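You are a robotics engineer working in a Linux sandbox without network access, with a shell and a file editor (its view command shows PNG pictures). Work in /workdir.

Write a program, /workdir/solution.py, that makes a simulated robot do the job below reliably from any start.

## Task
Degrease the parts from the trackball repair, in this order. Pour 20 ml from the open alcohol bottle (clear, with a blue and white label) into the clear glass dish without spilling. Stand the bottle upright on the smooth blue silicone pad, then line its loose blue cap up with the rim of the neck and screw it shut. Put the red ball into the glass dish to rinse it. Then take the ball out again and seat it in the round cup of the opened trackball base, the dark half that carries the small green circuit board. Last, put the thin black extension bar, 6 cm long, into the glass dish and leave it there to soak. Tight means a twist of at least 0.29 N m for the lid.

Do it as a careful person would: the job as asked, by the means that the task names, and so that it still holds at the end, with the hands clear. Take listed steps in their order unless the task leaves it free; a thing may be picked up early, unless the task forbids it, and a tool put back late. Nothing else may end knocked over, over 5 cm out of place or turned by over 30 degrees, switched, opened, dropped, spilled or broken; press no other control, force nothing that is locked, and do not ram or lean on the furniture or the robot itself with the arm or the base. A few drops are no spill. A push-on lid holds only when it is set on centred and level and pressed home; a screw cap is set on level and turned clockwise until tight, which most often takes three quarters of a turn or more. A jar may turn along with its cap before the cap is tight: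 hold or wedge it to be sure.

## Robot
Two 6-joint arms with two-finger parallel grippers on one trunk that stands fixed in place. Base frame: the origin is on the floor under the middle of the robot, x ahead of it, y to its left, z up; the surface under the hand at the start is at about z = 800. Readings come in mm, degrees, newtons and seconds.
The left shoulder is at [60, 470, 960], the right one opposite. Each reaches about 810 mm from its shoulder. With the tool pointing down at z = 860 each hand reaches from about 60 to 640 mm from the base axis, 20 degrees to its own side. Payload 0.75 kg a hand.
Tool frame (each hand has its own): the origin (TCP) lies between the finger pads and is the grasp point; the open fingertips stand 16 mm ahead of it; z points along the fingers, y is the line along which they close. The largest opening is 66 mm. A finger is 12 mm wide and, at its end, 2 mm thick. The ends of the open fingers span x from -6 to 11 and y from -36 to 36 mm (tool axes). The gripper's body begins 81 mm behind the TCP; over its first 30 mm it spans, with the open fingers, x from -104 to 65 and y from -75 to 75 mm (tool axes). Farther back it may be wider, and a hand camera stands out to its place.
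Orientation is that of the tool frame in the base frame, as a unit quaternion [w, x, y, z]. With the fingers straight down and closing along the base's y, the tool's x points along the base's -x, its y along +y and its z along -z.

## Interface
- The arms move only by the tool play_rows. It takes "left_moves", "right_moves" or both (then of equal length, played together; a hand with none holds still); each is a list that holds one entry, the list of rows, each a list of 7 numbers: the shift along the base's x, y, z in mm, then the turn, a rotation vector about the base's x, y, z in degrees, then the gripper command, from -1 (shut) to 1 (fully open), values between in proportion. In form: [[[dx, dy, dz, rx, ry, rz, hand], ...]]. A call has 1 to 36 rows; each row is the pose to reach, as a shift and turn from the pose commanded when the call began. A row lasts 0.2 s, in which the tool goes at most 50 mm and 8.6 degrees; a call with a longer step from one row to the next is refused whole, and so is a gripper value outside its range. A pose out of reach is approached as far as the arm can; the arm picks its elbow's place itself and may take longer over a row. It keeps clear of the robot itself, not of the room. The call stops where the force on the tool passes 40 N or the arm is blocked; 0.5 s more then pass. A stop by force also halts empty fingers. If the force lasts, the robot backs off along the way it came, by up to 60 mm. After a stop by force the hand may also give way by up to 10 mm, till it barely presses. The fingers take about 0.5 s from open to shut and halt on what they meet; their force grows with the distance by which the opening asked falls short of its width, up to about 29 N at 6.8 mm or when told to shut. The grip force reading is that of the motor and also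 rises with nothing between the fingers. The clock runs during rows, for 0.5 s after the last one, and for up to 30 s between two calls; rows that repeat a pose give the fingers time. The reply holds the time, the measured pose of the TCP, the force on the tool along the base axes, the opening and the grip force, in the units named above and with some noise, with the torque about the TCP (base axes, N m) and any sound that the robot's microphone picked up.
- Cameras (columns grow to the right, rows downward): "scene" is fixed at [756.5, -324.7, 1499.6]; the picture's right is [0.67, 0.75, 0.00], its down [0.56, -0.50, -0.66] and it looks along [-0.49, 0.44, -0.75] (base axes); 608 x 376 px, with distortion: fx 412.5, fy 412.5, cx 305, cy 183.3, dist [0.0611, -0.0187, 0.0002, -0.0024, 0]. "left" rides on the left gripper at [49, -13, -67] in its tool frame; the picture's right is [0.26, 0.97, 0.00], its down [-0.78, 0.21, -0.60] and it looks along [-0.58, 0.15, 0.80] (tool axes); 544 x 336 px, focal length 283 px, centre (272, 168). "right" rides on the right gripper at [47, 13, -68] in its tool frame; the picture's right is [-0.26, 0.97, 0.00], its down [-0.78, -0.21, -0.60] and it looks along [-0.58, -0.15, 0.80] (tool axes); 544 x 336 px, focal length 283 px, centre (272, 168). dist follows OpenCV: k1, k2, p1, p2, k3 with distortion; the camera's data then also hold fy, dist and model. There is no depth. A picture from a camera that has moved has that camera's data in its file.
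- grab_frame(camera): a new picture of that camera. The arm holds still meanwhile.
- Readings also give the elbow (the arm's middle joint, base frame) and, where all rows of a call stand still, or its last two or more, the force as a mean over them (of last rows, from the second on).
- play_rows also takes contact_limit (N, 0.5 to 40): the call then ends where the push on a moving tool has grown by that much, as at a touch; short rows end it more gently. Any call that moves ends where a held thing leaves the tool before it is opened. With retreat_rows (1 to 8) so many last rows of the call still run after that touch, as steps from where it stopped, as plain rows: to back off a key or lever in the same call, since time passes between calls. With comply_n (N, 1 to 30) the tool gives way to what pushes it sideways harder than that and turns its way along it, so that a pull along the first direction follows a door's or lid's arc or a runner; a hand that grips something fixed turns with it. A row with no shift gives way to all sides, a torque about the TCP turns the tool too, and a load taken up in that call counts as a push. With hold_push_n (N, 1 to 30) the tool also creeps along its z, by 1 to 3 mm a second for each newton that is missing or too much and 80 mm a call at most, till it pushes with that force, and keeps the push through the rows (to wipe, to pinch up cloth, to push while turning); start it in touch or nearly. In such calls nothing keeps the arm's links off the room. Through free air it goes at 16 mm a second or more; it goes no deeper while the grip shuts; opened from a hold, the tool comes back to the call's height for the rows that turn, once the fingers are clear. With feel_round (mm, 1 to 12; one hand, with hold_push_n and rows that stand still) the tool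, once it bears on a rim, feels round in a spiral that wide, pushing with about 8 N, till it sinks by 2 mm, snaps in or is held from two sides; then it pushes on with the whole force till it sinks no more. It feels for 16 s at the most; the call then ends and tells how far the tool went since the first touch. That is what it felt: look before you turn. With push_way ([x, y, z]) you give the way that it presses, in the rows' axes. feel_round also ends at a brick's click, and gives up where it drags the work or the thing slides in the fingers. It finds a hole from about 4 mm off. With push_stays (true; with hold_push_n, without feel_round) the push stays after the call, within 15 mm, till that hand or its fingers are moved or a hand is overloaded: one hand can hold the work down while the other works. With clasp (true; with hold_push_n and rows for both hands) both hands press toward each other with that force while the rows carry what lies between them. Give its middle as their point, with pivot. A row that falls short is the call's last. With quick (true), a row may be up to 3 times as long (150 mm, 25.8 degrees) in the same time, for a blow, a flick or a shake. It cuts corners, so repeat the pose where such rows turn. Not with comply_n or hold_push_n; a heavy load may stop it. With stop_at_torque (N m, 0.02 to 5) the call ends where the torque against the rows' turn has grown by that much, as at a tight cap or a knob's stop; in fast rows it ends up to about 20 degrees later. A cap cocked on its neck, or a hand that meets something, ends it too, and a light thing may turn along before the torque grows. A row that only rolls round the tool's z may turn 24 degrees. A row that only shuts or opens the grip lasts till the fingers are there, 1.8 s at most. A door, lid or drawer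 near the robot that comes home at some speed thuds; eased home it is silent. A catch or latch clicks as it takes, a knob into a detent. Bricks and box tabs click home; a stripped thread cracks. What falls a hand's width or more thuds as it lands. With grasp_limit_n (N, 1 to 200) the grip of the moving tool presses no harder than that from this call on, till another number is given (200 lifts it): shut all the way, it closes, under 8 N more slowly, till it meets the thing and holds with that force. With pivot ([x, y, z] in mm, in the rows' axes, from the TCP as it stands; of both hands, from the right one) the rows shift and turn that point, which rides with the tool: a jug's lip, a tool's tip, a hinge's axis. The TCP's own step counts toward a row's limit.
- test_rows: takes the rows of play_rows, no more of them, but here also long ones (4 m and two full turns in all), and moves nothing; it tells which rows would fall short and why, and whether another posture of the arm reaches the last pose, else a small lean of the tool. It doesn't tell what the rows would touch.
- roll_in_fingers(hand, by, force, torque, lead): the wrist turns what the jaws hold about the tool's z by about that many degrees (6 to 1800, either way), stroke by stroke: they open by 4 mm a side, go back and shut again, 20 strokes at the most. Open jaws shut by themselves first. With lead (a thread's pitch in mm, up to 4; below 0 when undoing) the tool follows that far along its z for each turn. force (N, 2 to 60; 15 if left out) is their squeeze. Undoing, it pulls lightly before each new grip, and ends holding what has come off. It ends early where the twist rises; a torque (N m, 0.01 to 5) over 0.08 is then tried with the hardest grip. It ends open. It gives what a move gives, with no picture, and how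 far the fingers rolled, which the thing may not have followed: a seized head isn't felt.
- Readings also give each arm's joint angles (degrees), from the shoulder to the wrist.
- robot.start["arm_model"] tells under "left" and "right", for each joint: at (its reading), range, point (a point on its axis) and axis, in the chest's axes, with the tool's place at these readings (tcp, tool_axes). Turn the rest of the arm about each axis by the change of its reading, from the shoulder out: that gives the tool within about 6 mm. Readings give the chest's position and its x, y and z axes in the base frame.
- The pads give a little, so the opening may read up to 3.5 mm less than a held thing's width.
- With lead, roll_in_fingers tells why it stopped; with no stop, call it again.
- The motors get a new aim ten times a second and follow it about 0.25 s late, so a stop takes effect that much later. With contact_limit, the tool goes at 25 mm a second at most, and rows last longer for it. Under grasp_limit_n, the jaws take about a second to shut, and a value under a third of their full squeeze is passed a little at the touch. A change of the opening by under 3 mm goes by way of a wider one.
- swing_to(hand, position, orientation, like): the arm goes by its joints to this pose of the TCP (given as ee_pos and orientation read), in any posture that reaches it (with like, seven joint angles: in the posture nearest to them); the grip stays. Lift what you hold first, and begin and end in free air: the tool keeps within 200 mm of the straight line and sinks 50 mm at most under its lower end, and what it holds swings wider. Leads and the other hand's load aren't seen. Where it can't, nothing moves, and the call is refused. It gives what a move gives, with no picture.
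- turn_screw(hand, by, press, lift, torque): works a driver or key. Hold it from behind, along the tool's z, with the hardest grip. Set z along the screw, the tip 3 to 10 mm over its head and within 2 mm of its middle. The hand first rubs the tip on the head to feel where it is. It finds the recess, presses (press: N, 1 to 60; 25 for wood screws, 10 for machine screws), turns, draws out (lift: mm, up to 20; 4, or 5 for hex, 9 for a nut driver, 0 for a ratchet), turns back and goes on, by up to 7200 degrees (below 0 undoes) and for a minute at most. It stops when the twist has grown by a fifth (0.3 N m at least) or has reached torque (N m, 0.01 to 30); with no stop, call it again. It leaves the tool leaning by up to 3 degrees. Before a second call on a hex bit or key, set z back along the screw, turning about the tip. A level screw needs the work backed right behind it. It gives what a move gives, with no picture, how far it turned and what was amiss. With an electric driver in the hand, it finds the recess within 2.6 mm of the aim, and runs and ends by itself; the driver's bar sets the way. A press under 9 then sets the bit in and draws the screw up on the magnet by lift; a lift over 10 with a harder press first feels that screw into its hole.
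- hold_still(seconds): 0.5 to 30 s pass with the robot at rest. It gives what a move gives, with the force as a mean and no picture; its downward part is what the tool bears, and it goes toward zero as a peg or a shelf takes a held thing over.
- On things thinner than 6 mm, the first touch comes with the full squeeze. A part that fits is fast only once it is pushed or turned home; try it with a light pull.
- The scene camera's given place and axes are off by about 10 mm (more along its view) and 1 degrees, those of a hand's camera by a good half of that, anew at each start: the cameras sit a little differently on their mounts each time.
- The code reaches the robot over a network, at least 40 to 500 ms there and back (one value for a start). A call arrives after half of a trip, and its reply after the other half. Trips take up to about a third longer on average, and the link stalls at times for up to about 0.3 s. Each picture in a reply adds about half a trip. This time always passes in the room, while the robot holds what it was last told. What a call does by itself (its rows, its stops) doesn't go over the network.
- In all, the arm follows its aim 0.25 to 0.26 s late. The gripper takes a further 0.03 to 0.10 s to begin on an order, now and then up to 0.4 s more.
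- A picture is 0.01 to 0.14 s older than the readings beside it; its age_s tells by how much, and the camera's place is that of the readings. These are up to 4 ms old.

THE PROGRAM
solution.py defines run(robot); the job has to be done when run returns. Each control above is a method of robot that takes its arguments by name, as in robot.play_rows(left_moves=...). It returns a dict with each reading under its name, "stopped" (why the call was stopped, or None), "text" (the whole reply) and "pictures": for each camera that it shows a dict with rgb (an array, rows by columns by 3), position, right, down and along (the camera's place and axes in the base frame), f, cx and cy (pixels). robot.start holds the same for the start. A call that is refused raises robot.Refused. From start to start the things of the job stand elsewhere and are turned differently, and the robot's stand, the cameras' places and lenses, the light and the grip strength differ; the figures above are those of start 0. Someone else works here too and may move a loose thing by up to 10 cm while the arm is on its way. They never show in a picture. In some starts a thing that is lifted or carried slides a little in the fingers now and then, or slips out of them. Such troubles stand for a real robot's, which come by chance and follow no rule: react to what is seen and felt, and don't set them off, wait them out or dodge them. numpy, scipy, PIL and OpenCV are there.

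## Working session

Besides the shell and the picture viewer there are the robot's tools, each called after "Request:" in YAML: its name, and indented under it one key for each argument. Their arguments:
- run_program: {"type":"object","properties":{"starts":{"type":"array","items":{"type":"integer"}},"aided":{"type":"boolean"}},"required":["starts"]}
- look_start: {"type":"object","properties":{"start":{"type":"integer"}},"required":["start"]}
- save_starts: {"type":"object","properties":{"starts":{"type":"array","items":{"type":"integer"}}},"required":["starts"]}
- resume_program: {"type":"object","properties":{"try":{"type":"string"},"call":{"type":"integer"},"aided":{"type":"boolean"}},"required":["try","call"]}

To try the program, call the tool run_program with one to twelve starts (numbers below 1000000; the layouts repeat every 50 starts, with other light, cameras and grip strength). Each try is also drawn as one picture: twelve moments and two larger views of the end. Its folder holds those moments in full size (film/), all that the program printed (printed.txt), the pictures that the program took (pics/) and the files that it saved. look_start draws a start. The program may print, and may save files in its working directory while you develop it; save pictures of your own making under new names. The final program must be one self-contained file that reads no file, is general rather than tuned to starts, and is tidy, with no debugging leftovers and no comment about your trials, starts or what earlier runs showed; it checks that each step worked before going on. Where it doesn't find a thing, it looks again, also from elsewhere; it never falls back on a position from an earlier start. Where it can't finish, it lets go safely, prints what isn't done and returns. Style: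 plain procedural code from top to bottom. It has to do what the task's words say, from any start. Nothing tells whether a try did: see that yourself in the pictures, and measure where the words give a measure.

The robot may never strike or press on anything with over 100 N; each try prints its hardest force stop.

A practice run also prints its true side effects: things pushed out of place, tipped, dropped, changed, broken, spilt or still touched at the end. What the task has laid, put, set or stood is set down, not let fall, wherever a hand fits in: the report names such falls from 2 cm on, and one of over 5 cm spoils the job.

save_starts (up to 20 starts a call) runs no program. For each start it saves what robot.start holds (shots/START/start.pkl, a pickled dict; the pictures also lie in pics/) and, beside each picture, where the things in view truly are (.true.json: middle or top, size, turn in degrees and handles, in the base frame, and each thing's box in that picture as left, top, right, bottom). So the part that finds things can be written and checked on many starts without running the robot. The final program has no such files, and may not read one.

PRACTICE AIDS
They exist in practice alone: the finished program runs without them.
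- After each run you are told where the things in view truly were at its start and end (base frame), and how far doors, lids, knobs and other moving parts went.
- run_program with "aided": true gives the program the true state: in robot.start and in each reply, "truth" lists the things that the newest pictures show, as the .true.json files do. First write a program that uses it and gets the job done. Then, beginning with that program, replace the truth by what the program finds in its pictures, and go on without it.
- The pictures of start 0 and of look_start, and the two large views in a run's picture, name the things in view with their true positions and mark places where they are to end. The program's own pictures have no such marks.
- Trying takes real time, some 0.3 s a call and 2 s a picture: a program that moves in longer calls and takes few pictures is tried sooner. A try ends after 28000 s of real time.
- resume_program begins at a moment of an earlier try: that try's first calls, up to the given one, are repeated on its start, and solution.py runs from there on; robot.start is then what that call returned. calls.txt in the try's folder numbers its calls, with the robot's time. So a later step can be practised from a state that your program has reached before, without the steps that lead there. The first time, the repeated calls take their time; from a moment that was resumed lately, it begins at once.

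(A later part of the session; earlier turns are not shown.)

```bash
cd /workdir && cat src/p2_camera.py; sed -n 75,250p src/p3_things.py
```

```text
# ---------------------------------------------------------------- the cameras

TABLE = 800.0
MAT = TABLE + 3
BENCH = (np.array([190.0, -420]), np.array([760.0, 420]))
BENCH_COLOUR = np.array([1.01, 1, 0.935])
# A calibration holds 6 joint offsets, a shift of the arm's foot, and the camera's shift and turn.
FIT_SPREAD = np.array([0.8, 0.4, 0.5, 2.5, 2, 2] + [2.5] * 3 + [6.0] * 3 + [0.4] * 3)
SCENE_SPREAD = np.array([1.0] * 9 + [12.0] * 3 + [1.0] * 3)


def box(xs, ys, zs):
    return np.array([[x, y, z] for x in xs for y in ys for z in zs], float)


def camera_pose(view, fit):
    place, axes = view["given"]
    if view["camera"] == "scene":
        return place + fit[9:12], turn(fit[12:]) @ axes
    mount, mount_axes = state["mount"][view["camera"]]
    place, axes, _ = linkage(view["camera"], view["joints"][view["camera"]] + fit[:6])
    return place + fit[6:9] + axes @ (mount + fit[9:12]), axes @ turn(fit[12:]) @ mount_axes


def project(view, points):
    """The pixels at which points appear; those behind the camera land far outside the picture."""
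    local = (points - view["place"]) @ view["axes"]
    depth = np.maximum(local[..., 2], 1e-3)
    x, y = local[..., 0] / depth, local[..., 1] / depth
    if view["distortion"] is not None:
        k1, k2, p1, p2, k3 = view["distortion"]
        r2 = np.minimum(x * x + y * y, 1.5)
        gain = 1 + r2 * (k1 + r2 * (k2 + r2 * k3))
        x, y = x * gain + 2 * p1 * x * y + p2 * (r2 + 2 * x * x), y * gain + 2 * p2 * x * y + p1 * (r2 + 2 * y * y)
    return np.clip(np.stack([x, y], -1) * view["focal"] + view["centre"], -2e4, 2e4)


def sample(image, pixels):
    flat = pixels.reshape(len(pixels), -1, 2).astype(np.float32)
    return cv2.remap(image, flat, None, cv2.INTER_LINEAR).reshape(pixels.shape[:-1] + image.shape[2:])


def hand_parts(opening):
    """Convex point clouds in tool axes that cover the two fingers, the body with the camera, and its rear block."""
    tip, root = box((-7, 7), (0, 4), [17]), box((-33, 33), (0, 38), [-62])
    finger = np.linspace(tip, root, 12).reshape(-1, 3) + [0, opening / 2, 0]
    return [finger, finger * [1, -1, 1], box((-35, 65), (-60, 60), (-62, -210)), box((-112, 0), (-25, 25), (-85, -140))]


def robot_parts(view, sides):
    """Point clouds whose hulls cover the fingers, hands and arms that a view may show."""
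    parts = []
    for side in sides:
        fit = state["fit"][side]
        q = view["joints"][side] + fit[:6]
        place, axes, _ = linkage(side, q)
        shapes = hand_parts(view["gaps"][side])
        if side == view["camera"]:
            shapes = shapes[:2]
        else:
            elbow = SHOULDER[side] + about_z(q[0]) @ about_y(q[1]) @ UPPER_ARM
            for end in (SHOULDER[side], place - HAND * axes[:, 2]):
                parts.append((np.linspace(elbow, end, 6)[:, None] + box(*[(-32, 32)] * 3)).reshape(-1, 3))
        parts += [place + fit[6:9] + shape @ axes.T for shape in shapes]
    return parts


def mask_view(view, parts, margin=5):
    """Note which pixels of a view some convex parts leave free."""
    free = np.ones(view["rgb"].shape[:2], np.float32)
    for part in parts:
        ahead = part[(part - view["place"]) @ view["axes"][:, 2] > 5]
        if len(ahead) > 2:
            cv2.fillConvexPoly(free, cv2.convexHull(project(view, ahead).astype(np.int32)), 0)
    view["free"] = cv2.erode(free, np.ones((margin, margin)), borderValue=0)
    return view


def place_view(view, margin=5):
    """Give a view its calibrated pose, and mask the robot in it."""
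    view["place"], view["axes"] = camera_pose(view, state["fit"][view["camera"]])
    return mask_view(view, robot_parts(view, SIDES), margin)


def make_view(camera, picture):
    place = np.array(picture["position"], float)
    axes = Rotation.from_matrix(np.array([picture["right"], picture["down"], picture["along"]], float).T).as_matrix()
    joints = {side: read_joints(side) for side in SIDES}
    if camera in SIDES:
        tool, tool_axes = read_pose(camera)
        mount, mount_axes = state["mount"].setdefault(camera, (tool_axes.T @ (place - tool), tool_axes.T @ axes))
        tool_axes = axes @ mount_axes.T
        joints[camera] = joints_near(camera, place - tool_axes @ mount, tool_axes, joints[camera])
    return place_view({
        "camera": camera, "rgb": np.float32(picture["rgb"] * state["gains"][camera]), "given": (place, axes),
        "joints": joints, "gaps": {side: gap(side) for side in SIDES}, "distortion": picture.get("dist"),
        "focal": np.array([picture["f"], picture.get("fy", picture["f"])]),
        "centre": np.array([picture["cx"], picture["cy"]]) - 0.5})


def look(camera):
    return make_view(camera, order("grab_frame", camera=camera)["pictures"][camera])


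def balance_colours(views):
    """Take out each camera's colour cast, given views that mostly show the bare bench."""
    for camera, gains in state["gains"].items():
        own = [view["rgb"] for view in views if view["camera"] == camera]
        colours = np.vstack(own)[::4, ::4].reshape(-1, 3) + 1
        gain = BENCH_COLOUR / np.median(colours / colours[:, [1]], 0)
        for values in (gains, *own):
            values *= gain


def plane(area, z, step):
    """A grid of points over a level area (low corner, high corner); rows run along x."""
    x, y = np.meshgrid(np.arange(area[0][0], area[1][0], step), np.arange(area[0][1], area[1][1], step), indexing="ij")
    return np.stack([x, y, np.full(x.shape, z)], -1)


def blur(image, sigma):
    return cv2.GaussianBlur(image.astype(np.float32), (0, 0), sigma)


def bench_grain(view, points, step):
    """The grain of the bench as seen from above, and masks of the bare table and of the green mat."""
    pixels = project(view, points)
    rgb = sample(blur(view["rgb"], 0.5 * step), pixels)
    soft = blur(rgb, 1.5)
    shown = (sample(view["free"], pixels) > 0.99) & (unit(view["place"] - points)[..., 2] > 0.4)
    grey = np.ptp(soft, axis=2) < 0.25 * (soft.max(2) + 15)
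    green = (soft.argmax(2) == 1) & ~grey
    masks = [cv2.erode(np.float32(shown & kind), np.ones((5, 5))) for kind in (grey, green)]
    flat, shade = sum(masks), np.log(rgb.mean(2) + 10)

    def smooth(image, sigma):
        return blur(image * flat, sigma) / (blur(flat, sigma) + 1e-4)

    grain = smooth(shade, 1.1) - smooth(shade, 7)
    return np.tanh(flat * grain / np.sqrt(smooth(grain**2, 8) + 5e-4) / 2), masks


def peak(scores):
    """The highest score, and its row and column to a fraction of a cell; None if it is no clear peak."""
    i, j = np.unravel_index(scores.argmax(), scores.shape)
    c = scores[i - 1:i + 2, j - 1:j + 2]
    if c.shape != (3, 3):
        return None
    mixed = (c[2, 2] + c[0, 0] - c[2, 0] - c[0, 2]) / 4
    curve = np.array([[c[2, 1] + c[0, 1] - 2 * c[1, 1], mixed], [mixed, c[1, 2] + c[1, 0] - 2 * c[1, 1]]])
    if np.linalg.eigvalsh(curve)[1] > -0.012:
        return None
    return c[1, 1], np.array([i, j]) - np.linalg.solve(curve, [(c[2, 1] - c[0, 1]) / 2, (c[1, 2] - c[1, 0]) / 2])


def match_grain(views, step, reach, half=13):
    """Spots of the bench that two views share: rows of (view, view, height, ray in one, ray in the other).

    The mat's grid repeats every 10 mm, so it counts only in a search narrower than that.
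    """
    points = plane((BENCH[0] - reach * step, BENCH[1]), TABLE + 1, step)
    wide = half + reach
    lattice = np.zeros(points.shape[:2], bool)
    lattice[wide:-wide:half + 3, wide:-wide:half + 3] = True
    grains, heights = [], []
    for view in views:
        grain, masks = bench_grain(view, points, step)
        table, mat = (lattice & (cv2.blur(mask, (2 * half + 1, 2 * half + 1)) > 0.93) for mask in masks)
        grains.append(grain)
        heights.append(np.float32(table * TABLE + mat * MAT * (reach * step <= 5)))
    matches = []
    for a in range(len(views)):
        for b in range(a):
            shared = np.argwhere((heights[a] > 0) & (heights[a] == heights[b]))
            for i, j in shared[::len(shared) // 60 + 1]:
                best = peak(cv2.matchTemplate(grains[b][i - wide:i + wide + 1, j - wide:j + wide + 1],
                                              grains[a][i - half:i + half + 1, j - half:j + half + 1],
                                              cv2.TM_CCOEFF_NORMED))
                if best and best[0] > 0.65:
                    twin = points[i, j] + np.r_[(best[1] - reach) * step, 0]
                    matches.append(np.r_[a, b, heights[a][i, j], (points[i, j] - views[a]["place"]) @ views[a]["axes"],
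                                         (twin - views[b]["place"]) @ views[b]["axes"]])
    return np.array(matches).reshape(-1, 9)


def calibrate(views):
    """Fit the arms' and cameras' errors so that all views agree on the table's grain.

    Returns, for each hand, how many of its views are borne out by others.
    """
    cameras = SIDES + ("scene",)
    spread = np.array([FIT_SPREAD, FIT_SPREAD, SCENE_SPREAD])

    def misses(scaled):
        fits = dict(zip(cameras, scaled.reshape(3, -1) * spread))
        places, axes = map(np.array, zip(*(camera_pose(view, fits[view["camera"]]) for view in views)))
        spots = []
        for k in (0, 1):
            rays = np.einsum("nij,nj->ni", axes[pairs[:, k]], matches[:, 3 + 3 * k:6 + 3 * k])
            origins = places[pairs[:, k]]
            spots.append(origins[:, :2] + rays[:, :2] * (matches[:, 2:3] - origins[:, 2:]) / rays[:, 2:])
        return spots[0] - spots[1]

    scaled = (np.array([state["fit"][camera] for camera in cameras]) / spread).ravel()
    coarse_to_fine = [(2.0, 36, 41, (30, 10, 4, 2)), (1.5, 10, 15, (4, 2, 1)), (1.0, 5, 9, (1, 0.7))]
    for step, reach, margin, tolerances in coarse_to_fine:
        for view in views:
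            place_view(view, margin if view["camera"] in SIDES else 9)
        matches = match_grain(views, step, reach)
        pairs = matches[:, :2].astype(int)
        for tolerance in tolerances:
            weight = 0.5 / np.hypot(tolerance, length(misses(scaled)))[:, None]
            scaled = least_squares(lambda x: np.r_[(misses(x) * weight).ravel(), x], scaled, max_nfev=5).x
        state["fit"] = dict(zip(cameras, scaled.reshape(3, -1) * spread))
    agreed = np.bincount(pairs[length(misses(scaled)) < 1.5].ravel(), minlength=len(views))
    for view in views:
        place_view(view)
    return {side: sum(n > 20 for n, view in zip(agreed, views) if view["camera"] == side) for side in SIDES}
def tube_sides(eye, radius, heights):
    flank = np.degrees(np.arccos(min(radius / length(eye[:2]), 0.9)))
    feet = circle(radius, 0, heading_of(eye) + np.array([-flank, flank]))
    return [(foot + heights[:, None] * UP, None) for foot in feet]


def edges_of(name, eye):
    """The curves that a thing shows to an eye, each with the colour on its left (None: any edge)."""
    if name == "bottle":
        arc = heading_of(eye) + np.linspace(-62, 62, 14)
        heel = outline(HEEL, eye, 70)
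        heel = np.roll(heel, -heel[:, 2].argmax(), 0)
        return [(outline(COLLAR, eye, 30), BLUE), (circle(NECK_RADIUS, BOTTLE_HEIGHT)[::2], None),
                (heel[heel[:, 2] < 13.5], None),
                (circle(BOTTLE_RADIUS, BAND[0], arc), BLUE), (circle(BOTTLE_RADIUS, BAND[1], arc[::-1]), BLUE),
                *tube_sides(eye, BOTTLE_RADIUS, np.linspace(17, 65, 22)),
                *tube_sides(eye, NECK_RADIUS, np.linspace(96, 107, 8))]
    if name == "neck":
        return [(outline(COLLAR, eye, 60), BLUE), (circle(NECK_RADIUS - 0.4, BOTTLE_HEIGHT), None)]
    if name == "dish":
        rim = circle(DISH_RADIUS, DISH_HEIGHT)
        outward = 1.6 * unit(np.cross(np.cross(UP, rim), eye - rim))
        return [(rim + outward, LIGHT), (rim - outward, DARK)]
    if name == "base":
        inner, outer = flanks(BASE, 0.5, 0.5)
        return [(BASE[((outer - inner) * unit(eye - BASE)).sum(1) > -0.35], NOT_GREEN)]
    return [(outline(SOLIDS[name], eye, 64), {"pad": BLUE, "cap": BLUE, "ball": RED, "bar": BLACK}[name])]


def tint(rgb, colour):
    mixes, low, high = colour
    return np.float32(np.clip((np.log(rgb + 10) @ np.transpose(mixes)).min(-1), low, high))


def contrasts(view, pairs, yaws, area, foot, step):
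    """For each turn and each place in an area, how well pairs of points match and what share of them shows."""
    colour, *ends = pairs
    rim = 110 // step
    grain = 0.4 * step * view["focal"][0] / (view["place"][2] - TABLE + 60)
    image = tint(blur(view["rgb"], grain), colour)
    layers, totals = [], []
    for points in ends:
        pixels = project(view, plane((area[0] - rim * step, area[1] + rim * step), foot + points[:, 2].mean(), step))
        layers.append(np.where(sample(view["free"], pixels) > 0.99, sample(image, pixels), np.nan))
    for yaw in yaws:
        inner, outer = (np.array([layer[i:i - 2 * rim, j:j - 2 * rim]
                                  for i, j, _ in np.int32(points @ about_z(-yaw) / step + rim + 0.5)])
                        for layer, points in zip(layers, ends))
        steps = np.tanh((inner - outer) / 0.1)
        totals.append([np.nansum(steps, 0), np.isfinite(steps).sum(0)])
    return np.float32(totals).swapaxes(0, 1) / len(ends[0])


def bar_likeness(view, yaws, area):
    """Like contrasts, mm by mm: how well the picture's narrow dark streaks, glints left out, correlate with a bar."""
    def mean(image, kernel):
        return cv2.filter2D(image * free, -1, kernel)[50:-50, 50:-50]

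    pixels = project(view, plane((area[0] - 50, area[1] + 50), MAT + 3, 1.0))
    free = np.float32(sample(view["free"], pixels) > 0.99)
    dark = np.log(sample(view["rgb"], pixels)[..., 1] + 10)
    for operation, width in ((cv2.MORPH_OPEN, 7), (cv2.MORPH_BLACKHAT, 15)):
        dark = cv2.morphologyEx(dark, operation, cv2.getStructuringElement(cv2.MORPH_ELLIPSE, (width, width)))
    totals = []
    for yaw in yaws:
        x, y, _ = np.moveaxis(abs(plane(([-45, -45], [46, 46]), 0, 1) @ about_z(yaw)), -1, 0)
        weight = np.float32((x < 44) * (y < 11) * (1 + 3 * (x > 33) * (y < 4)))
        weight /= weight.sum()
        shape = blur((x < 29) & (y < 3.9), 1)
        shape /= np.sqrt((weight * shape**2).sum() - (weight * shape).sum()**2)
        shown = mean(free, weight) + 1e-3
        level = mean(dark, weight) / shown
        spread = np.sqrt(np.maximum(mean(dark**2, weight) / shown - level**2, 0.01))
        likeness = (mean(dark, weight * shape) - level * mean(free, weight * shape)) / spread
        totals.append([(shown > 0.8) * likeness, shown])
    return np.float32(totals).swapaxes(0, 1)


def ground(view, place):
    """The point of the bench under a place, be it on the green mat or on the bare table."""
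    green = tint(sample(view["rgb"], project(view, place + circle(12, 0))), NOT_GREEN) < -0.2
    return at_height(place, MAT if green.mean() > 0.3 else TABLE)


def search(views, name, area, count=3):
    """The poses in an area at which the views best match a thing's looks, with their scores."""
    yaws = YAWS.get(name, [0])
    if name == "bar":
        step = 1
        matched, shown = sum(bar_likeness(view, yaws, area) for view in views)
    else:
        step = 4 if name in YAWS and area is BENCH else 2
        matched, shown = sum(contrasts(view, pairs, yaws, area, FOOT[name], step)
                             for view in views for pairs in PATTERNS[name]) / len(PATTERNS[name])
    scores = matched / np.maximum(shown, np.sqrt(len(views)))
    best, wide = [], max(12, 24 // step)
    for _ in range(count):
        k, i, j = np.unravel_index(scores.argmax(), scores.shape)
        best.append((scores[k, i, j], (at_height(area[0] + [i * step, j * step], FOOT[name]), about_z(yaws[k]))))
        scores[:, max(i - wide, 0):i + wide + 1, max(j - wide, 0):j + wide + 1] = -1
    return best


def find_edge(view, points, colour, reach):
    """Search across a curve for a step with more of a colour on its left (None: any step).

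    Returns the pixel normals, where the step lies along them, how clear it is (0 to 1), and what shows.
    """
    pixels = project(view, points)
    normals = unit(np.gradient(pixels, axis=0) + 1e-9)[:, ::-1] * [-1, 1]
    reach = np.clip(reach * view["focal"][0] / length(points.mean(0) - view["place"]), 1.5, 40)
    steps = np.arange(-reach - 3, reach + 3.1, 0.5)
    lines = pixels[:, None] + steps[:, None] * normals[:, None]
    rgb = sample(view["rgb"], lines)
    change = 3.5 * length(gaussian_filter1d(rgb, 1.8, axis=1, order=1))
    if colour is not None:
        change *= np.clip(-70 * gaussian_filter1d(tint(rgb, colour), 3, axis=1, order=1), 0, 1)
    free = sample(view["free"], lines) > 0.99
    merit = np.where(free & (abs(steps) <= reach), change * (1 - 0.5 * (steps / reach)**2), -1)
    best = merit[:, 1:-1].argmax(1) + 1
    rows = np.arange(len(points))
    before, top, after = (change[rows, best + k] for k in (-1, 0, 1))
    offsets = steps[best] + np.clip(0.25 * (after - before) / np.maximum(2 * top - before - after, 1e-6), -0.3, 0.3)
    clear = np.clip((top / (rgb.mean((1, 2)) + 30) - 0.04) / 0.08, 0, 1) * (top >= np.maximum(before, after))
    return normals, (pixels * normals).sum(1) + offsets, clear * free[rows, best], free[:, len(steps) // 2]


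def fit_pose(view, name, pose, spread, frame=np.eye(3), reaches=(6, 3, 1.5, 1.5)):
    """Move a thing's pose, within a spread of shift and turn in a frame, until its edges lie on those seen.

    Returns the pose, the share of the visible coloured edges that were found, and the share that was visible.
    The glossy ball looks smaller against a bright ground, so the size of its outline is left free.
    """
    def moved(x):
        axes = turn(frame @ (x[3:6] * spread[3:])) @ pose[1]
        return pose[0] + frame @ (x[:3] * spread[:3]) + MIDDLE[name] * (pose[1] - axes)[:, 2], axes

    def placing(x):
        place, axes = moved(x)
        growth = 0.1 * x[6] * (name == "ball")
        return lambda points: place + (points + growth * (points - MIDDLE[name] * UP)) @ axes.T

    def misses(x):
        placed = placing(x)
        return np.concatenate([(project(view, placed(points)) * normals).sum(1) - target
                               for points, _, normals, target, _, _ in found])

    x = np.zeros(7)
    for reach in reaches:
        place, axes = moved(x)
        found = [(points, colour, *find_edge(view, placing(x)(points), colour, reach))
                 for points, colour in edges_of(name, (view["place"] - place) @ axes) if len(points) > 2]
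        clear, shown = (np.concatenate([curve[k] for curve in found]) for k in (4, 5))
        for tolerance in (reach, reach / 2):
            weight = clear / np.hypot(tolerance, misses(x))
            x = least_squares(lambda y: np.r_[misses(y) * weight, y], x, max_nfev=4).x
    telling = shown & np.concatenate([np.full(len(curve[0]), curve[1] is not None) for curve in found])
    return moved(x), clear[telling & (abs(misses(x)) < 2.5)].sum() / max(telling.sum(), 1), shown.mean()


def best_fit(view, name, pose, shifts, *settings):
    """Like fit_pose, but a poor fit gives way to a clearly better one that starts from one of some shifts."""
    first = best = fit_pose(view, name, pose, *settings)
    for shift in shifts:
        if best[1] > 0.4:
            break
        other = fit_pose(view, name, (pose[0] + shift, pose[1]), *settings)
        if other[1] > max(best[1], first[1] + 0.12, 0.24):
            best = other
    return best
```

Request:
run_program:
  starts: [402,408,412,415,419,423,425,427,431,432,434,436]
  aided: true

```text
start 402: the program ran to its end; ended at 776 s after 437 calls; force stops 0; side effects: none; picture: runs/041_start402/film.png
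truly, at the start (base frame, mm): alcohol bottle middle [313.0, -44.0, 854.0], turned -7.0 degrees; glass dish middle [348.0, -249.0, 811.0], turned -26.0 degrees; blue silicone pad top [420.0, 100.0, 803.0], turned -90.0 degrees; red trackball ball middle [500.0, -240.0, 824.0], turned -90.0 degrees; trackball's ball cup top [591.0, -5.0, 807.0], turned -90.0 degrees; black extension bar middle [558.0, -100.0, 807.0], turned -90.0 degrees; blue silicone pad middle [420.0, 100.0, 801.0], turned -90.0 degrees; battery test button middle [512.0, -300.0, 819.0], slid to -0.0 (shut 0.0, open 2.0); battery tester contact middle [548.0, -300.0, 828.0], slid to -0.0 (shut 0.0, open 3.0); battery tester middle [550.0, -300.0, 816.0], turned -90.0 degrees; lid middle [460.0, -30.0, 808.0], turned -90.0 degrees; small white dish middle [500.0, -240.0, 810.0], turned -90.0 degrees; cooling fan rotor middle [560.0, -440.0, 810.0], turned to -0.0 degrees (shut 0.0, open 360.0); small cooling fan middle [560.0, -440.0, 809.0], turned -90.0 degrees; cooling fan lead middle [694.0, -381.0, 860.0]; left charger contact middle [568.0, -566.0, 834.0], slid to -0.0 (shut 0.0, open 3.0)
truly, at the end (base frame, mm): alcohol bottle middle [422.0, 104.0, 857.0], turned -10.0 degrees; glass dish middle [348.0, -249.0, 811.0], turned -26.0 degrees; blue silicone pad top [421.0, 100.0, 803.0], turned -90.0 degrees; red trackball ball middle [591.0, -5.0, 824.0], turned -71.0 degrees; trackball's ball cup top [591.0, -5.0, 807.0], turned -90.0 degrees; black extension bar middle [343.0, -250.0, 808.0], turned -82.0 degrees; lid middle [422.0, 104.0, 907.0], turned -18.0 degrees; battery test button middle [512.0, -300.0, 819.0], slid to -0.0 (shut 0.0, open 2.0); small white dish middle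 [500.0, -240.0, 810.0], turned -90.0 degrees; battery tester contact middle [548.0, -300.0, 828.0], slid to -0.0 (shut 0.0, open 3.0); battery tester middle [550.0, -300.0, 816.0], turned -90.0 degrees; cooling fan rotor middle [560.0, -440.0, 810.0], turned to -0.0 degrees (shut 0.0, open 360.0); small cooling fan middle [560.0, -440.0, 809.0], turned -90.0 degrees; blue silicone pad middle [421.0, 100.0, 801.0], turned -90.0 degrees; left charger contact middle [568.0, -566.0, 834.0], slid to -0.0 (shut 0.0, open 3.0); charge button middle [540.0, -600.0, 825.0], slid to -0.0 (shut 0.0, open 2.0)
truly, parts that move: battery test button slides from 0 (shut) to 2 (open) mm: -0 at the start, -0 to -0 on the way, -0 at the end; battery tester contact slides from 0 (shut) to 3 (open) mm: -0 at the start, -0 to -0 on the way, -0 at the end; cooling fan rotor turns from 0 (shut) to 360 (open) degrees: -0 at the start, -0 to -0 on the way, -0 at the end; left charger contact slides from 0 (shut) to 3 (open) mm: -0 at the start, -0 to -0 on the way, -0 at the end; crocodile clip jaw turns from 0 (shut) to 24 (open) degrees: -0 at the start, -0 to -0 on the way, -0 at the end; charge button slides from 0 (shut) to 2 (open) mm: -0 at the start, -0 to -0 on the way, -0 at the end; scroll wheel turns from 0 (shut) to 360 (open) degrees: 0 at the start, 0 to 0 on the way, 0 at the end; right charger contact slides from 0 (shut) to 3 (open) mm: -0 at the start, -0 to -0 on the way, -0 at the end
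Poured 20.3 ml.
The job is done.

start 408: the program ran to its end; ended at 846 s after 420 calls; force stops 0; side effects: none; picture: runs/041_start408/film.png
truly, at the start (base frame, mm): alcohol bottle middle [327.0, -63.0, 854.0], turned 75.0 degrees; glass dish middle [429.0, -80.0, 811.0], turned 124.0 degrees; blue silicone pad top [420.0, 150.0, 803.0], turned -90.0 degrees; red trackball ball middle [500.0, -190.0, 824.0], turned -90.0 degrees; trackball's ball cup top [591.0, 45.0, 807.0], turned -90.0 degrees; black extension bar middle [558.0, -50.0, 807.0], turned -90.0 degrees; small white dish middle [500.0, -190.0, 810.0], turned -90.0 degrees; battery test button middle [512.0, -250.0, 819.0], slid to -0.0 (shut 0.0, open 2.0); lid middle [460.0, 20.0, 808.0], turned -90.0 degrees; battery tester contact middle [548.0, -250.0, 828.0], slid to -0.0 (shut 0.0, open 3.0); blue silicone pad middle [420.0, 150.0, 801.0], turned -90.0 degrees; battery tester middle [550.0, -250.0, 816.0], turned -90.0 degrees; grey and purple screwdriver middle [645.0, -84.0, 814.0], turned 97.0 degrees; cooling fan rotor middle [560.0, -390.0, 810.0], turned to -0.0 degrees (shut 0.0, open 360.0); small cooling fan middle [560.0, -390.0, 809.0], turned -90.0 degrees; trackball base middle [614.0, 29.0, 814.0], turned -90.0 degrees
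truly, at the end (base frame, mm): alcohol bottle middle [414.0, 139.0, 857.0], turned 74.0 degrees; glass dish middle [429.0, -80.0, 811.0], turned 124.0 degrees; blue silicone pad top [420.0, 150.0, 803.0], turned -90.0 degrees; red trackball ball middle [591.0, 45.0, 824.0], turned -60.0 degrees; trackball's ball cup top [591.0, 45.0, 807.0], turned -90.0 degrees; black extension bar middle [431.0, -82.0, 808.0], turned -74.0 degrees; lid middle [414.0, 139.0, 907.0], turned 19.0 degrees; battery test button middle [512.0, -250.0, 819.0], slid to -0.0 (shut 0.0, open 2.0); blue silicone pad middle [420.0, 150.0, 801.0], turned -90.0 degrees; cooling fan rotor middle [560.0, -390.0, 810.0], turned to -0.0 degrees (shut 0.0, open 360.0); battery tester contact middle [548.0, -250.0, 828.0], slid to -0.0 (shut 0.0, open 3.0); small cooling fan middle [560.0, -390.0, 809.0], turned -90.0 degrees; small white dish middle [500.0, -190.0, 810.0], turned -90.0 degrees; battery tester middle [550.0, -250.0, 816.0], turned -90.0 degrees; battery charger middle [570.0, -530.0, 819.0], turned -90.0 degrees
truly, parts that move: battery test button slides from 0 (shut) to 2 (open) mm: -0 at the start, -0 to -0 on the way, -0 at the end; battery tester contact slides from 0 (shut) to 3 (open) mm: -0 at the start, -0 to -0 on the way, -0 at the end; cooling fan rotor turns from 0 (shut) to 360 (open) degrees: -0 at the start, -0 to -0 on the way, -0 at the end; scroll wheel turns from 0 (shut) to 360 (open) degrees: 0 at the start, 0 to 0 on the way, 0 at the end; crocodile clip jaw turns from 0 (shut) to 24 (open) degrees: -0 at the start, -0 to -0 on the way, -0 at the end; button board screw turns from 0 (shut) to 360 (open) degrees: 360 at the start, 360 to 360 on the way, 360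 at the end; red tactile button slides from 0 (shut) to 0 (open) mm: -0 at the start, -0 to -0 on the way, -0 at the end; near board screw turns from 0 (shut) to 360 (open) degrees: 360 at the start, 360 to 360 on the way, 360 at the end
Poured 19.7 ml.
The job is done.

start 412: the program ran to its end; ended at 848 s after 424 calls; force stops 0; side effects: none; picture: runs/041_start412/film.png
truly, at the start (base frame, mm): alcohol bottle middle [409.0, -30.0, 854.0], turned 0.0 degrees; glass dish middle [401.0, -136.0, 811.0], turned -85.0 degrees; blue silicone pad top [420.0, 100.0, 803.0], turned -90.0 degrees; red trackball ball middle [500.0, -240.0, 824.0], turned -90.0 degrees; trackball's ball cup top [591.0, -5.0, 807.0], turned -90.0 degrees; black extension bar middle [558.0, -100.0, 807.0], turned -90.0 degrees; blue silicone pad middle [420.0, 100.0, 801.0], turned -90.0 degrees; lid middle [460.0, -30.0, 808.0], turned -90.0 degrees; small white dish middle [500.0, -240.0, 810.0], turned -90.0 degrees; battery test button middle [512.0, -300.0, 819.0], slid to -0.0 (shut 0.0, open 2.0); battery tester middle [550.0, -300.0, 816.0], turned -90.0 degrees; trackball base middle [614.0, -21.0, 814.0], turned -90.0 degrees; cooling fan rotor middle [560.0, -440.0, 810.0], turned to -0.0 degrees (shut 0.0, open 360.0); small cooling fan middle [560.0, -440.0, 809.0], turned -90.0 degrees; grey and purple screwdriver middle [645.0, -134.0, 814.0], turned 97.0 degrees; green grid mat middle [651.0, 49.0, 801.0], turned -90.0 degrees
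truly, at the end (base frame, mm): alcohol bottle middle [422.0, 103.0, 857.0], turned 5.0 degrees; glass dish middle [400.0, -136.0, 811.0], turned -85.0 degrees; blue silicone pad top [421.0, 100.0, 803.0], turned -90.0 degrees; red trackball ball middle [592.0, -5.0, 824.0], turned -72.0 degrees; trackball's ball cup top [592.0, -5.0, 807.0], turned -90.0 degrees; black extension bar middle [401.0, -138.0, 808.0], turned -76.0 degrees; lid middle [422.0, 103.0, 907.0], turned -18.0 degrees; battery test button middle [512.0, -300.0, 819.0], slid to -0.0 (shut 0.0, open 2.0); small white dish middle [500.0, -240.0, 810.0], turned -90.0 degrees; battery tester middle [550.0, -300.0, 816.0], turned -90.0 degrees; cooling fan rotor middle [560.0, -440.0, 810.0], turned to -0.0 degrees (shut 0.0, open 360.0); small cooling fan middle [560.0, -440.0, 809.0], turned -90.0 degrees; blue silicone pad middle [421.0, 100.0, 801.0], turned -90.0 degrees
truly, parts that move: battery test button slides from 0 (shut) to 2 (open) mm: -0 at the start, -0 to -0 on the way, -0 at the end; cooling fan rotor turns from 0 (shut) to 360 (open) degrees: -0 at the start, -0 to -0 on the way, -0 at the end; crocodile clip jaw turns from 0 (shut) to 24 (open) degrees: -0 at the start, -0 to -0 on the way, -0 at the end; scroll wheel turns from 0 (shut) to 360 (open) degrees: 0 at the start, 0 to 0 on the way, 0 at the end; battery tester contact slides from 0 (shut) to 3 (open) mm: -0 at the start, -0 to -0 on the way, -0 at the end; button board screw turns from 0 (shut) to 360 (open) degrees: 360 at the start, 360 to 360 on the way, 360 at the end; near board screw turns from 0 (shut) to 360 (open) degrees: 360 at the start, 360 to 360 on the way, 360 at the end; red tactile button slides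 from 0 (shut) to 0 (open) mm: -0 at the start, -0 to -0 on the way, -0 at the end
Poured 19.8 ml.
The job is done.

start 415: the program ran to its end; ended at 690 s after 386 calls; force stops 0; side effects: none; picture: runs/041_start415/film.png
truly, at the start (base frame, mm): alcohol bottle middle [354.0, -75.0, 854.0], turned -169.0 degrees; glass dish middle [440.0, -90.0, 811.0], turned -90.0 degrees; blue silicone pad top [420.0, 150.0, 803.0], turned -90.0 degrees; red trackball ball middle [500.0, -190.0, 824.0], turned -90.0 degrees; trackball's ball cup top [591.0, 45.0, 807.0], turned -90.0 degrees; black extension bar middle [558.0, -50.0, 807.0], turned -90.0 degrees; blue silicone pad middle [420.0, 150.0, 801.0], turned -90.0 degrees; lid middle [460.0, 20.0, 808.0], turned -90.0 degrees; small white dish middle [500.0, -190.0, 810.0], turned -90.0 degrees; battery test button middle [512.0, -250.0, 819.0], slid to -0.0 (shut 0.0, open 2.0); trackball base middle [614.0, 29.0, 814.0], turned -90.0 degrees; battery tester middle [550.0, -250.0, 816.0], turned -90.0 degrees; green grid mat middle [651.0, 99.0, 801.0], turned -90.0 degrees; crocodile clip jaw middle [685.0, 147.0, 816.0], turned to -0.0 degrees (shut 0.0, open 24.0); grey and purple screwdriver middle [645.0, -84.0, 814.0], turned 97.0 degrees; scroll wheel middle [702.0, 68.0, 821.0], turned to 0.0 degrees (shut 0.0, open 360.0)
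truly, at the end (base frame, mm): alcohol bottle middle [414.0, 139.0, 857.0], turned -160.0 degrees; glass dish middle [440.0, -90.0, 811.0], turned -90.0 degrees; blue silicone pad top [420.0, 150.0, 803.0], turned -90.0 degrees; red trackball ball middle [592.0, 47.0, 824.0], turned -63.0 degrees; trackball's ball cup top [592.0, 47.0, 807.0], turned -92.0 degrees; black extension bar middle [443.0, -88.0, 808.0], turned -76.0 degrees; lid middle [414.0, 139.0, 907.0], turned 28.0 degrees; battery test button middle [512.0, -250.0, 819.0], slid to -0.0 (shut 0.0, open 2.0); blue silicone pad middle [420.0, 150.0, 801.0], turned -90.0 degrees; cooling fan rotor middle [560.0, -390.0, 810.0], turned to -0.0 degrees (shut 0.0, open 360.0); small cooling fan middle [560.0, -390.0, 809.0], turned -90.0 degrees; small white dish middle [500.0, -190.0, 810.0], turned -90.0 degrees; battery tester middle [550.0, -250.0, 816.0], turned -90.0 degrees
truly, parts that move: battery test button slides from 0 (shut) to 2 (open) mm: -0 at the start, -0 to -0 on the way, -0 at the end; crocodile clip jaw turns from 0 (shut) to 24 (open) degrees: -0 at the start, -0 to -0 on the way, -0 at the end; scroll wheel turns from 0 (shut) to 360 (open) degrees: 0 at the start, 0 to 0 on the way, 0 at the end; cooling fan rotor turns from 0 (shut) to 360 (open) degrees: -0 at the start, -0 to -0 on the way, -0 at the end; battery tester contact slides from 0 (shut) to 3 (open) mm: -0 at the start, -0 to -0 on the way, -0 at the end; button board screw turns from 0 (shut) to 360 (open) degrees: 360 at the start, 360 to 360 on the way, 360 at the end; left silver button slides from 0 (shut) to 0 (open) mm: -0 at the start, -0 to -0 on the way, -0 at the end; red tactile button slides from 0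 (shut) to 0 (open) mm: -0 at the start, -0 to -0 on the way, -0 at the end
Poured 19.5 ml.
The job is done.

start 419: the program ran to its end; ended at 684 s after 376 calls; force stops 0; side effects: none; picture: runs/041_start419/film.png
truly, at the start (base frame, mm): alcohol bottle middle [350.0, -104.0, 854.0], turned -132.0 degrees; glass dish middle [447.0, -60.0, 811.0], turned -9.0 degrees; blue silicone pad top [420.0, 150.0, 803.0], turned -90.0 degrees; red trackball ball middle [500.0, -190.0, 824.0], turned -90.0 degrees; trackball's ball cup top [591.0, 45.0, 807.0], turned -90.0 degrees; black extension bar middle [558.0, -50.0, 807.0], turned -90.0 degrees; small white dish middle [500.0, -190.0, 810.0], turned -90.0 degrees; battery test button middle [512.0, -250.0, 819.0], slid to -0.0 (shut 0.0, open 2.0); battery tester contact middle [548.0, -250.0, 828.0], slid to -0.0 (shut 0.0, open 3.0); battery tester middle [550.0, -250.0, 816.0], turned -90.0 degrees; blue silicone pad middle [420.0, 150.0, 801.0], turned -90.0 degrees; lid middle [460.0, 20.0, 808.0], turned -90.0 degrees; cooling fan rotor middle [560.0, -390.0, 810.0], turned to -0.0 degrees (shut 0.0, open 360.0); small cooling fan middle [560.0, -390.0, 809.0], turned -90.0 degrees; grey and purple screwdriver middle [645.0, -84.0, 814.0], turned 97.0 degrees; steel screw dish middle [665.0, -285.0, 809.0], turned -90.0 degrees
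truly, at the end (base frame, mm): alcohol bottle middle [414.0, 143.0, 857.0], turned -124.0 degrees; glass dish middle [447.0, -60.0, 811.0], turned -9.0 degrees; blue silicone pad top [420.0, 150.0, 803.0], turned -90.0 degrees; red trackball ball middle [591.0, 45.0, 824.0], turned -24.0 degrees; trackball's ball cup top [591.0, 45.0, 807.0], turned -90.0 degrees; black extension bar middle [446.0, -56.0, 808.0], turned -74.0 degrees; lid middle [414.0, 143.0, 907.0], turned 29.0 degrees; battery test button middle [512.0, -250.0, 819.0], slid to -0.0 (shut 0.0, open 2.0); blue silicone pad middle [420.0, 150.0, 801.0], turned -90.0 degrees; cooling fan rotor middle [560.0, -390.0, 810.0], turned to -0.0 degrees (shut 0.0, open 360.0); battery tester contact middle [548.0, -250.0, 828.0], slid to -0.0 (shut 0.0, open 3.0); small cooling fan middle [560.0, -390.0, 809.0], turned -90.0 degrees; small white dish middle [500.0, -190.0, 810.0], turned -90.0 degrees; battery tester middle [550.0, -250.0, 816.0], turned -90.0 degrees; battery charger middle [570.0, -530.0, 819.0], turned -90.0 degrees
truly, parts that move: battery test button slides from 0 (shut) to 2 (open) mm: -0 at the start, -0 to -0 on the way, -0 at the end; battery tester contact slides from 0 (shut) to 3 (open) mm: -0 at the start, -0 to -0 on the way, -0 at the end; cooling fan rotor turns from 0 (shut) to 360 (open) degrees: -0 at the start, -0 to -0 on the way, -0 at the end; crocodile clip jaw turns from 0 (shut) to 24 (open) degrees: -0 at the start, -0 to -0 on the way, -0 at the end; scroll wheel turns from 0 (shut) to 360 (open) degrees: 0 at the start, 0 to 0 on the way, 0 at the end; button board screw turns from 0 (shut) to 360 (open) degrees: 360 at the start, 360 to 360 on the way, 360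 at the end; red tactile button slides from 0 (shut) to 0 (open) mm: -0 at the start, -0 to -0 on the way, -0 at the end; far board screw turns from 0 (shut) to 360 (open) degrees: 360 at the start, 360 to 360 on the way, 360 at the end
Poured 20.6 ml.
The job is done.

start 423: the program ran to its end; ended at 824 s after 400 calls; force stops 0; side effects: none; picture: runs/041_start423/film.png
truly, at the start (base frame, mm): alcohol bottle middle [331.0, -127.0, 854.0], turned -90.0 degrees; glass dish middle [439.0, -66.0, 811.0], turned -52.0 degrees; blue silicone pad top [420.0, 150.0, 803.0], turned -90.0 degrees; red trackball ball middle [500.0, -190.0, 824.0], turned -90.0 degrees; trackball's ball cup top [591.0, 45.0, 807.0], turned -90.0 degrees; black extension bar middle [558.0, -50.0, 807.0], turned -90.0 degrees; battery test button middle [512.0, -250.0, 819.0], slid to -0.0 (shut 0.0, open 2.0); small white dish middle [500.0, -190.0, 810.0], turned -90.0 degrees; blue silicone pad middle [420.0, 150.0, 801.0], turned -90.0 degrees; lid middle [460.0, 20.0, 808.0], turned -90.0 degrees; battery tester middle [550.0, -250.0, 816.0], turned -90.0 degrees; cooling fan rotor middle [560.0, -390.0, 810.0], turned to -0.0 degrees (shut 0.0, open 360.0); small cooling fan middle [560.0, -390.0, 809.0], turned -90.0 degrees; grey and purple screwdriver middle [645.0, -84.0, 814.0], turned 97.0 degrees; steel screw dish middle [665.0, -285.0, 809.0], turned -90.0 degrees; cooling fan lead middle [694.0, -331.0, 860.0]
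truly, at the end (base frame, mm): alcohol bottle middle [412.0, 136.0, 857.0], turned -87.0 degrees; glass dish middle [441.0, -66.0, 811.0], turned -51.0 degrees; blue silicone pad top [420.0, 150.0, 803.0], turned -90.0 degrees; red trackball ball middle [592.0, 49.0, 824.0], turned -20.0 degrees; trackball's ball cup top [592.0, 49.0, 807.0], turned -92.0 degrees; black extension bar middle [442.0, -68.0, 808.0], turned -74.0 degrees; lid middle [412.0, 136.0, 907.0], turned 14.0 degrees; battery test button middle [512.0, -250.0, 819.0], slid to -0.0 (shut 0.0, open 2.0); blue silicone pad middle [420.0, 150.0, 801.0], turned -90.0 degrees; cooling fan rotor middle [560.0, -390.0, 810.0], turned to -0.0 degrees (shut 0.0, open 360.0); small cooling fan middle [560.0, -390.0, 809.0], turned -90.0 degrees; small white dish middle [500.0, -190.0, 810.0], turned -90.0 degrees; battery tester middle [550.0, -250.0, 816.0], turned -90.0 degrees; battery charger middle [570.0, -530.0, 819.0], turned -90.0 degrees
truly, parts that move: battery test button slides from 0 (shut) to 2 (open) mm: -0 at the start, -0 to -0 on the way, -0 at the end; cooling fan rotor turns from 0 (shut) to 360 (open) degrees: -0 at the start, -0 to -0 on the way, -0 at the end; crocodile clip jaw turns from 0 (shut) to 24 (open) degrees: -0 at the start, -0 to -0 on the way, -0 at the end; scroll wheel turns from 0 (shut) to 360 (open) degrees: 0 at the start, 0 to 0 on the way, 0 at the end; battery tester contact slides from 0 (shut) to 3 (open) mm: -0 at the start, -0 to -0 on the way, -0 at the end; button board screw turns from 0 (shut) to 360 (open) degrees: 360 at the start, 360 to 360 on the way, 360 at the end; red tactile button slides from 0 (shut) to 0 (open) mm: -0 at the start, -0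 to -0 on the way, -0 at the end; far board screw turns from 0 (shut) to 360 (open) degrees: 360 at the start, 360 to 360 on the way, 360 at the end
Poured 20.9 ml.
The job is done.

start 425: the program ran to its end; ended at 775 s after 434 calls; force stops 0; side effects: none; picture: runs/041_start425/film.png
truly, at the start (base frame, mm): alcohol bottle middle [335.0, -146.0, 854.0], turned 143.0 degrees; glass dish middle [407.0, -271.0, 811.0], turned -91.0 degrees; blue silicone pad top [420.0, 100.0, 803.0], turned -90.0 degrees; red trackball ball middle [500.0, -240.0, 824.0], turned -90.0 degrees; trackball's ball cup top [591.0, -5.0, 807.0], turned -90.0 degrees; black extension bar middle [558.0, -100.0, 807.0], turned -90.0 degrees; small white dish middle [500.0, -240.0, 810.0], turned -90.0 degrees; battery test button middle [512.0, -300.0, 819.0], slid to -0.0 (shut 0.0, open 2.0); blue silicone pad middle [420.0, 100.0, 801.0], turned -90.0 degrees; battery tester middle [550.0, -300.0, 816.0], turned -90.0 degrees; lid middle [460.0, -30.0, 808.0], turned -90.0 degrees; cooling fan rotor middle [560.0, -440.0, 810.0], turned to -0.0 degrees (shut 0.0, open 360.0); small cooling fan middle [560.0, -440.0, 809.0], turned -90.0 degrees; grey and purple screwdriver middle [645.0, -134.0, 814.0], turned 97.0 degrees; steel screw dish middle [665.0, -335.0, 809.0], turned -90.0 degrees; trackball base middle [614.0, -21.0, 814.0], turned -90.0 degrees
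truly, at the end (base frame, mm): alcohol bottle middle [418.0, 104.0, 857.0], turned 158.0 degrees; glass dish middle [408.0, -271.0, 811.0], turned -90.0 degrees; blue silicone pad top [420.0, 100.0, 803.0], turned -90.0 degrees; red trackball ball middle [589.0, -3.0, 824.0], turned -92.0 degrees; trackball's ball cup top [589.0, -3.0, 807.0], turned -92.0 degrees; black extension bar middle [409.0, -272.0, 808.0], turned -89.0 degrees; lid middle [418.0, 104.0, 907.0], turned -11.0 degrees; battery test button middle [512.0, -300.0, 819.0], slid to -0.0 (shut 0.0, open 2.0); small white dish middle [500.0, -240.0, 810.0], turned -90.0 degrees; battery tester middle [550.0, -300.0, 816.0], turned -90.0 degrees; cooling fan rotor middle [560.0, -440.0, 810.0], turned to -0.0 degrees (shut 0.0, open 360.0); small cooling fan middle [560.0, -440.0, 809.0], turned -90.0 degrees; blue silicone pad middle [420.0, 100.0, 801.0], turned -90.0 degrees
truly, parts that move: battery test button slides from 0 (shut) to 2 (open) mm: -0 at the start, -0 to -0 on the way, -0 at the end; cooling fan rotor turns from 0 (shut) to 360 (open) degrees: -0 at the start, -0 to -0 on the way, -0 at the end; crocodile clip jaw turns from 0 (shut) to 24 (open) degrees: -0 at the start, -0 to -0 on the way, -0 at the end; scroll wheel turns from 0 (shut) to 360 (open) degrees: 0 at the start, 0 to 0 on the way, 0 at the end; battery tester contact slides from 0 (shut) to 3 (open) mm: -0 at the start, -0 to -0 on the way, -0 at the end; near board screw turns from 0 (shut) to 360 (open) degrees: 360 at the start, 360 to 360 on the way, 360 at the end; button board screw turns from 0 (shut) to 360 (open) degrees: 360 at the start, 360 to 360 on the way, 360 at the end
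Poured 19.8 ml.
The job is done.

start 427: the program ran to its end; ended at 877 s after 474 calls; force stops 0; side effects: none; picture: runs/041_start427/film.png
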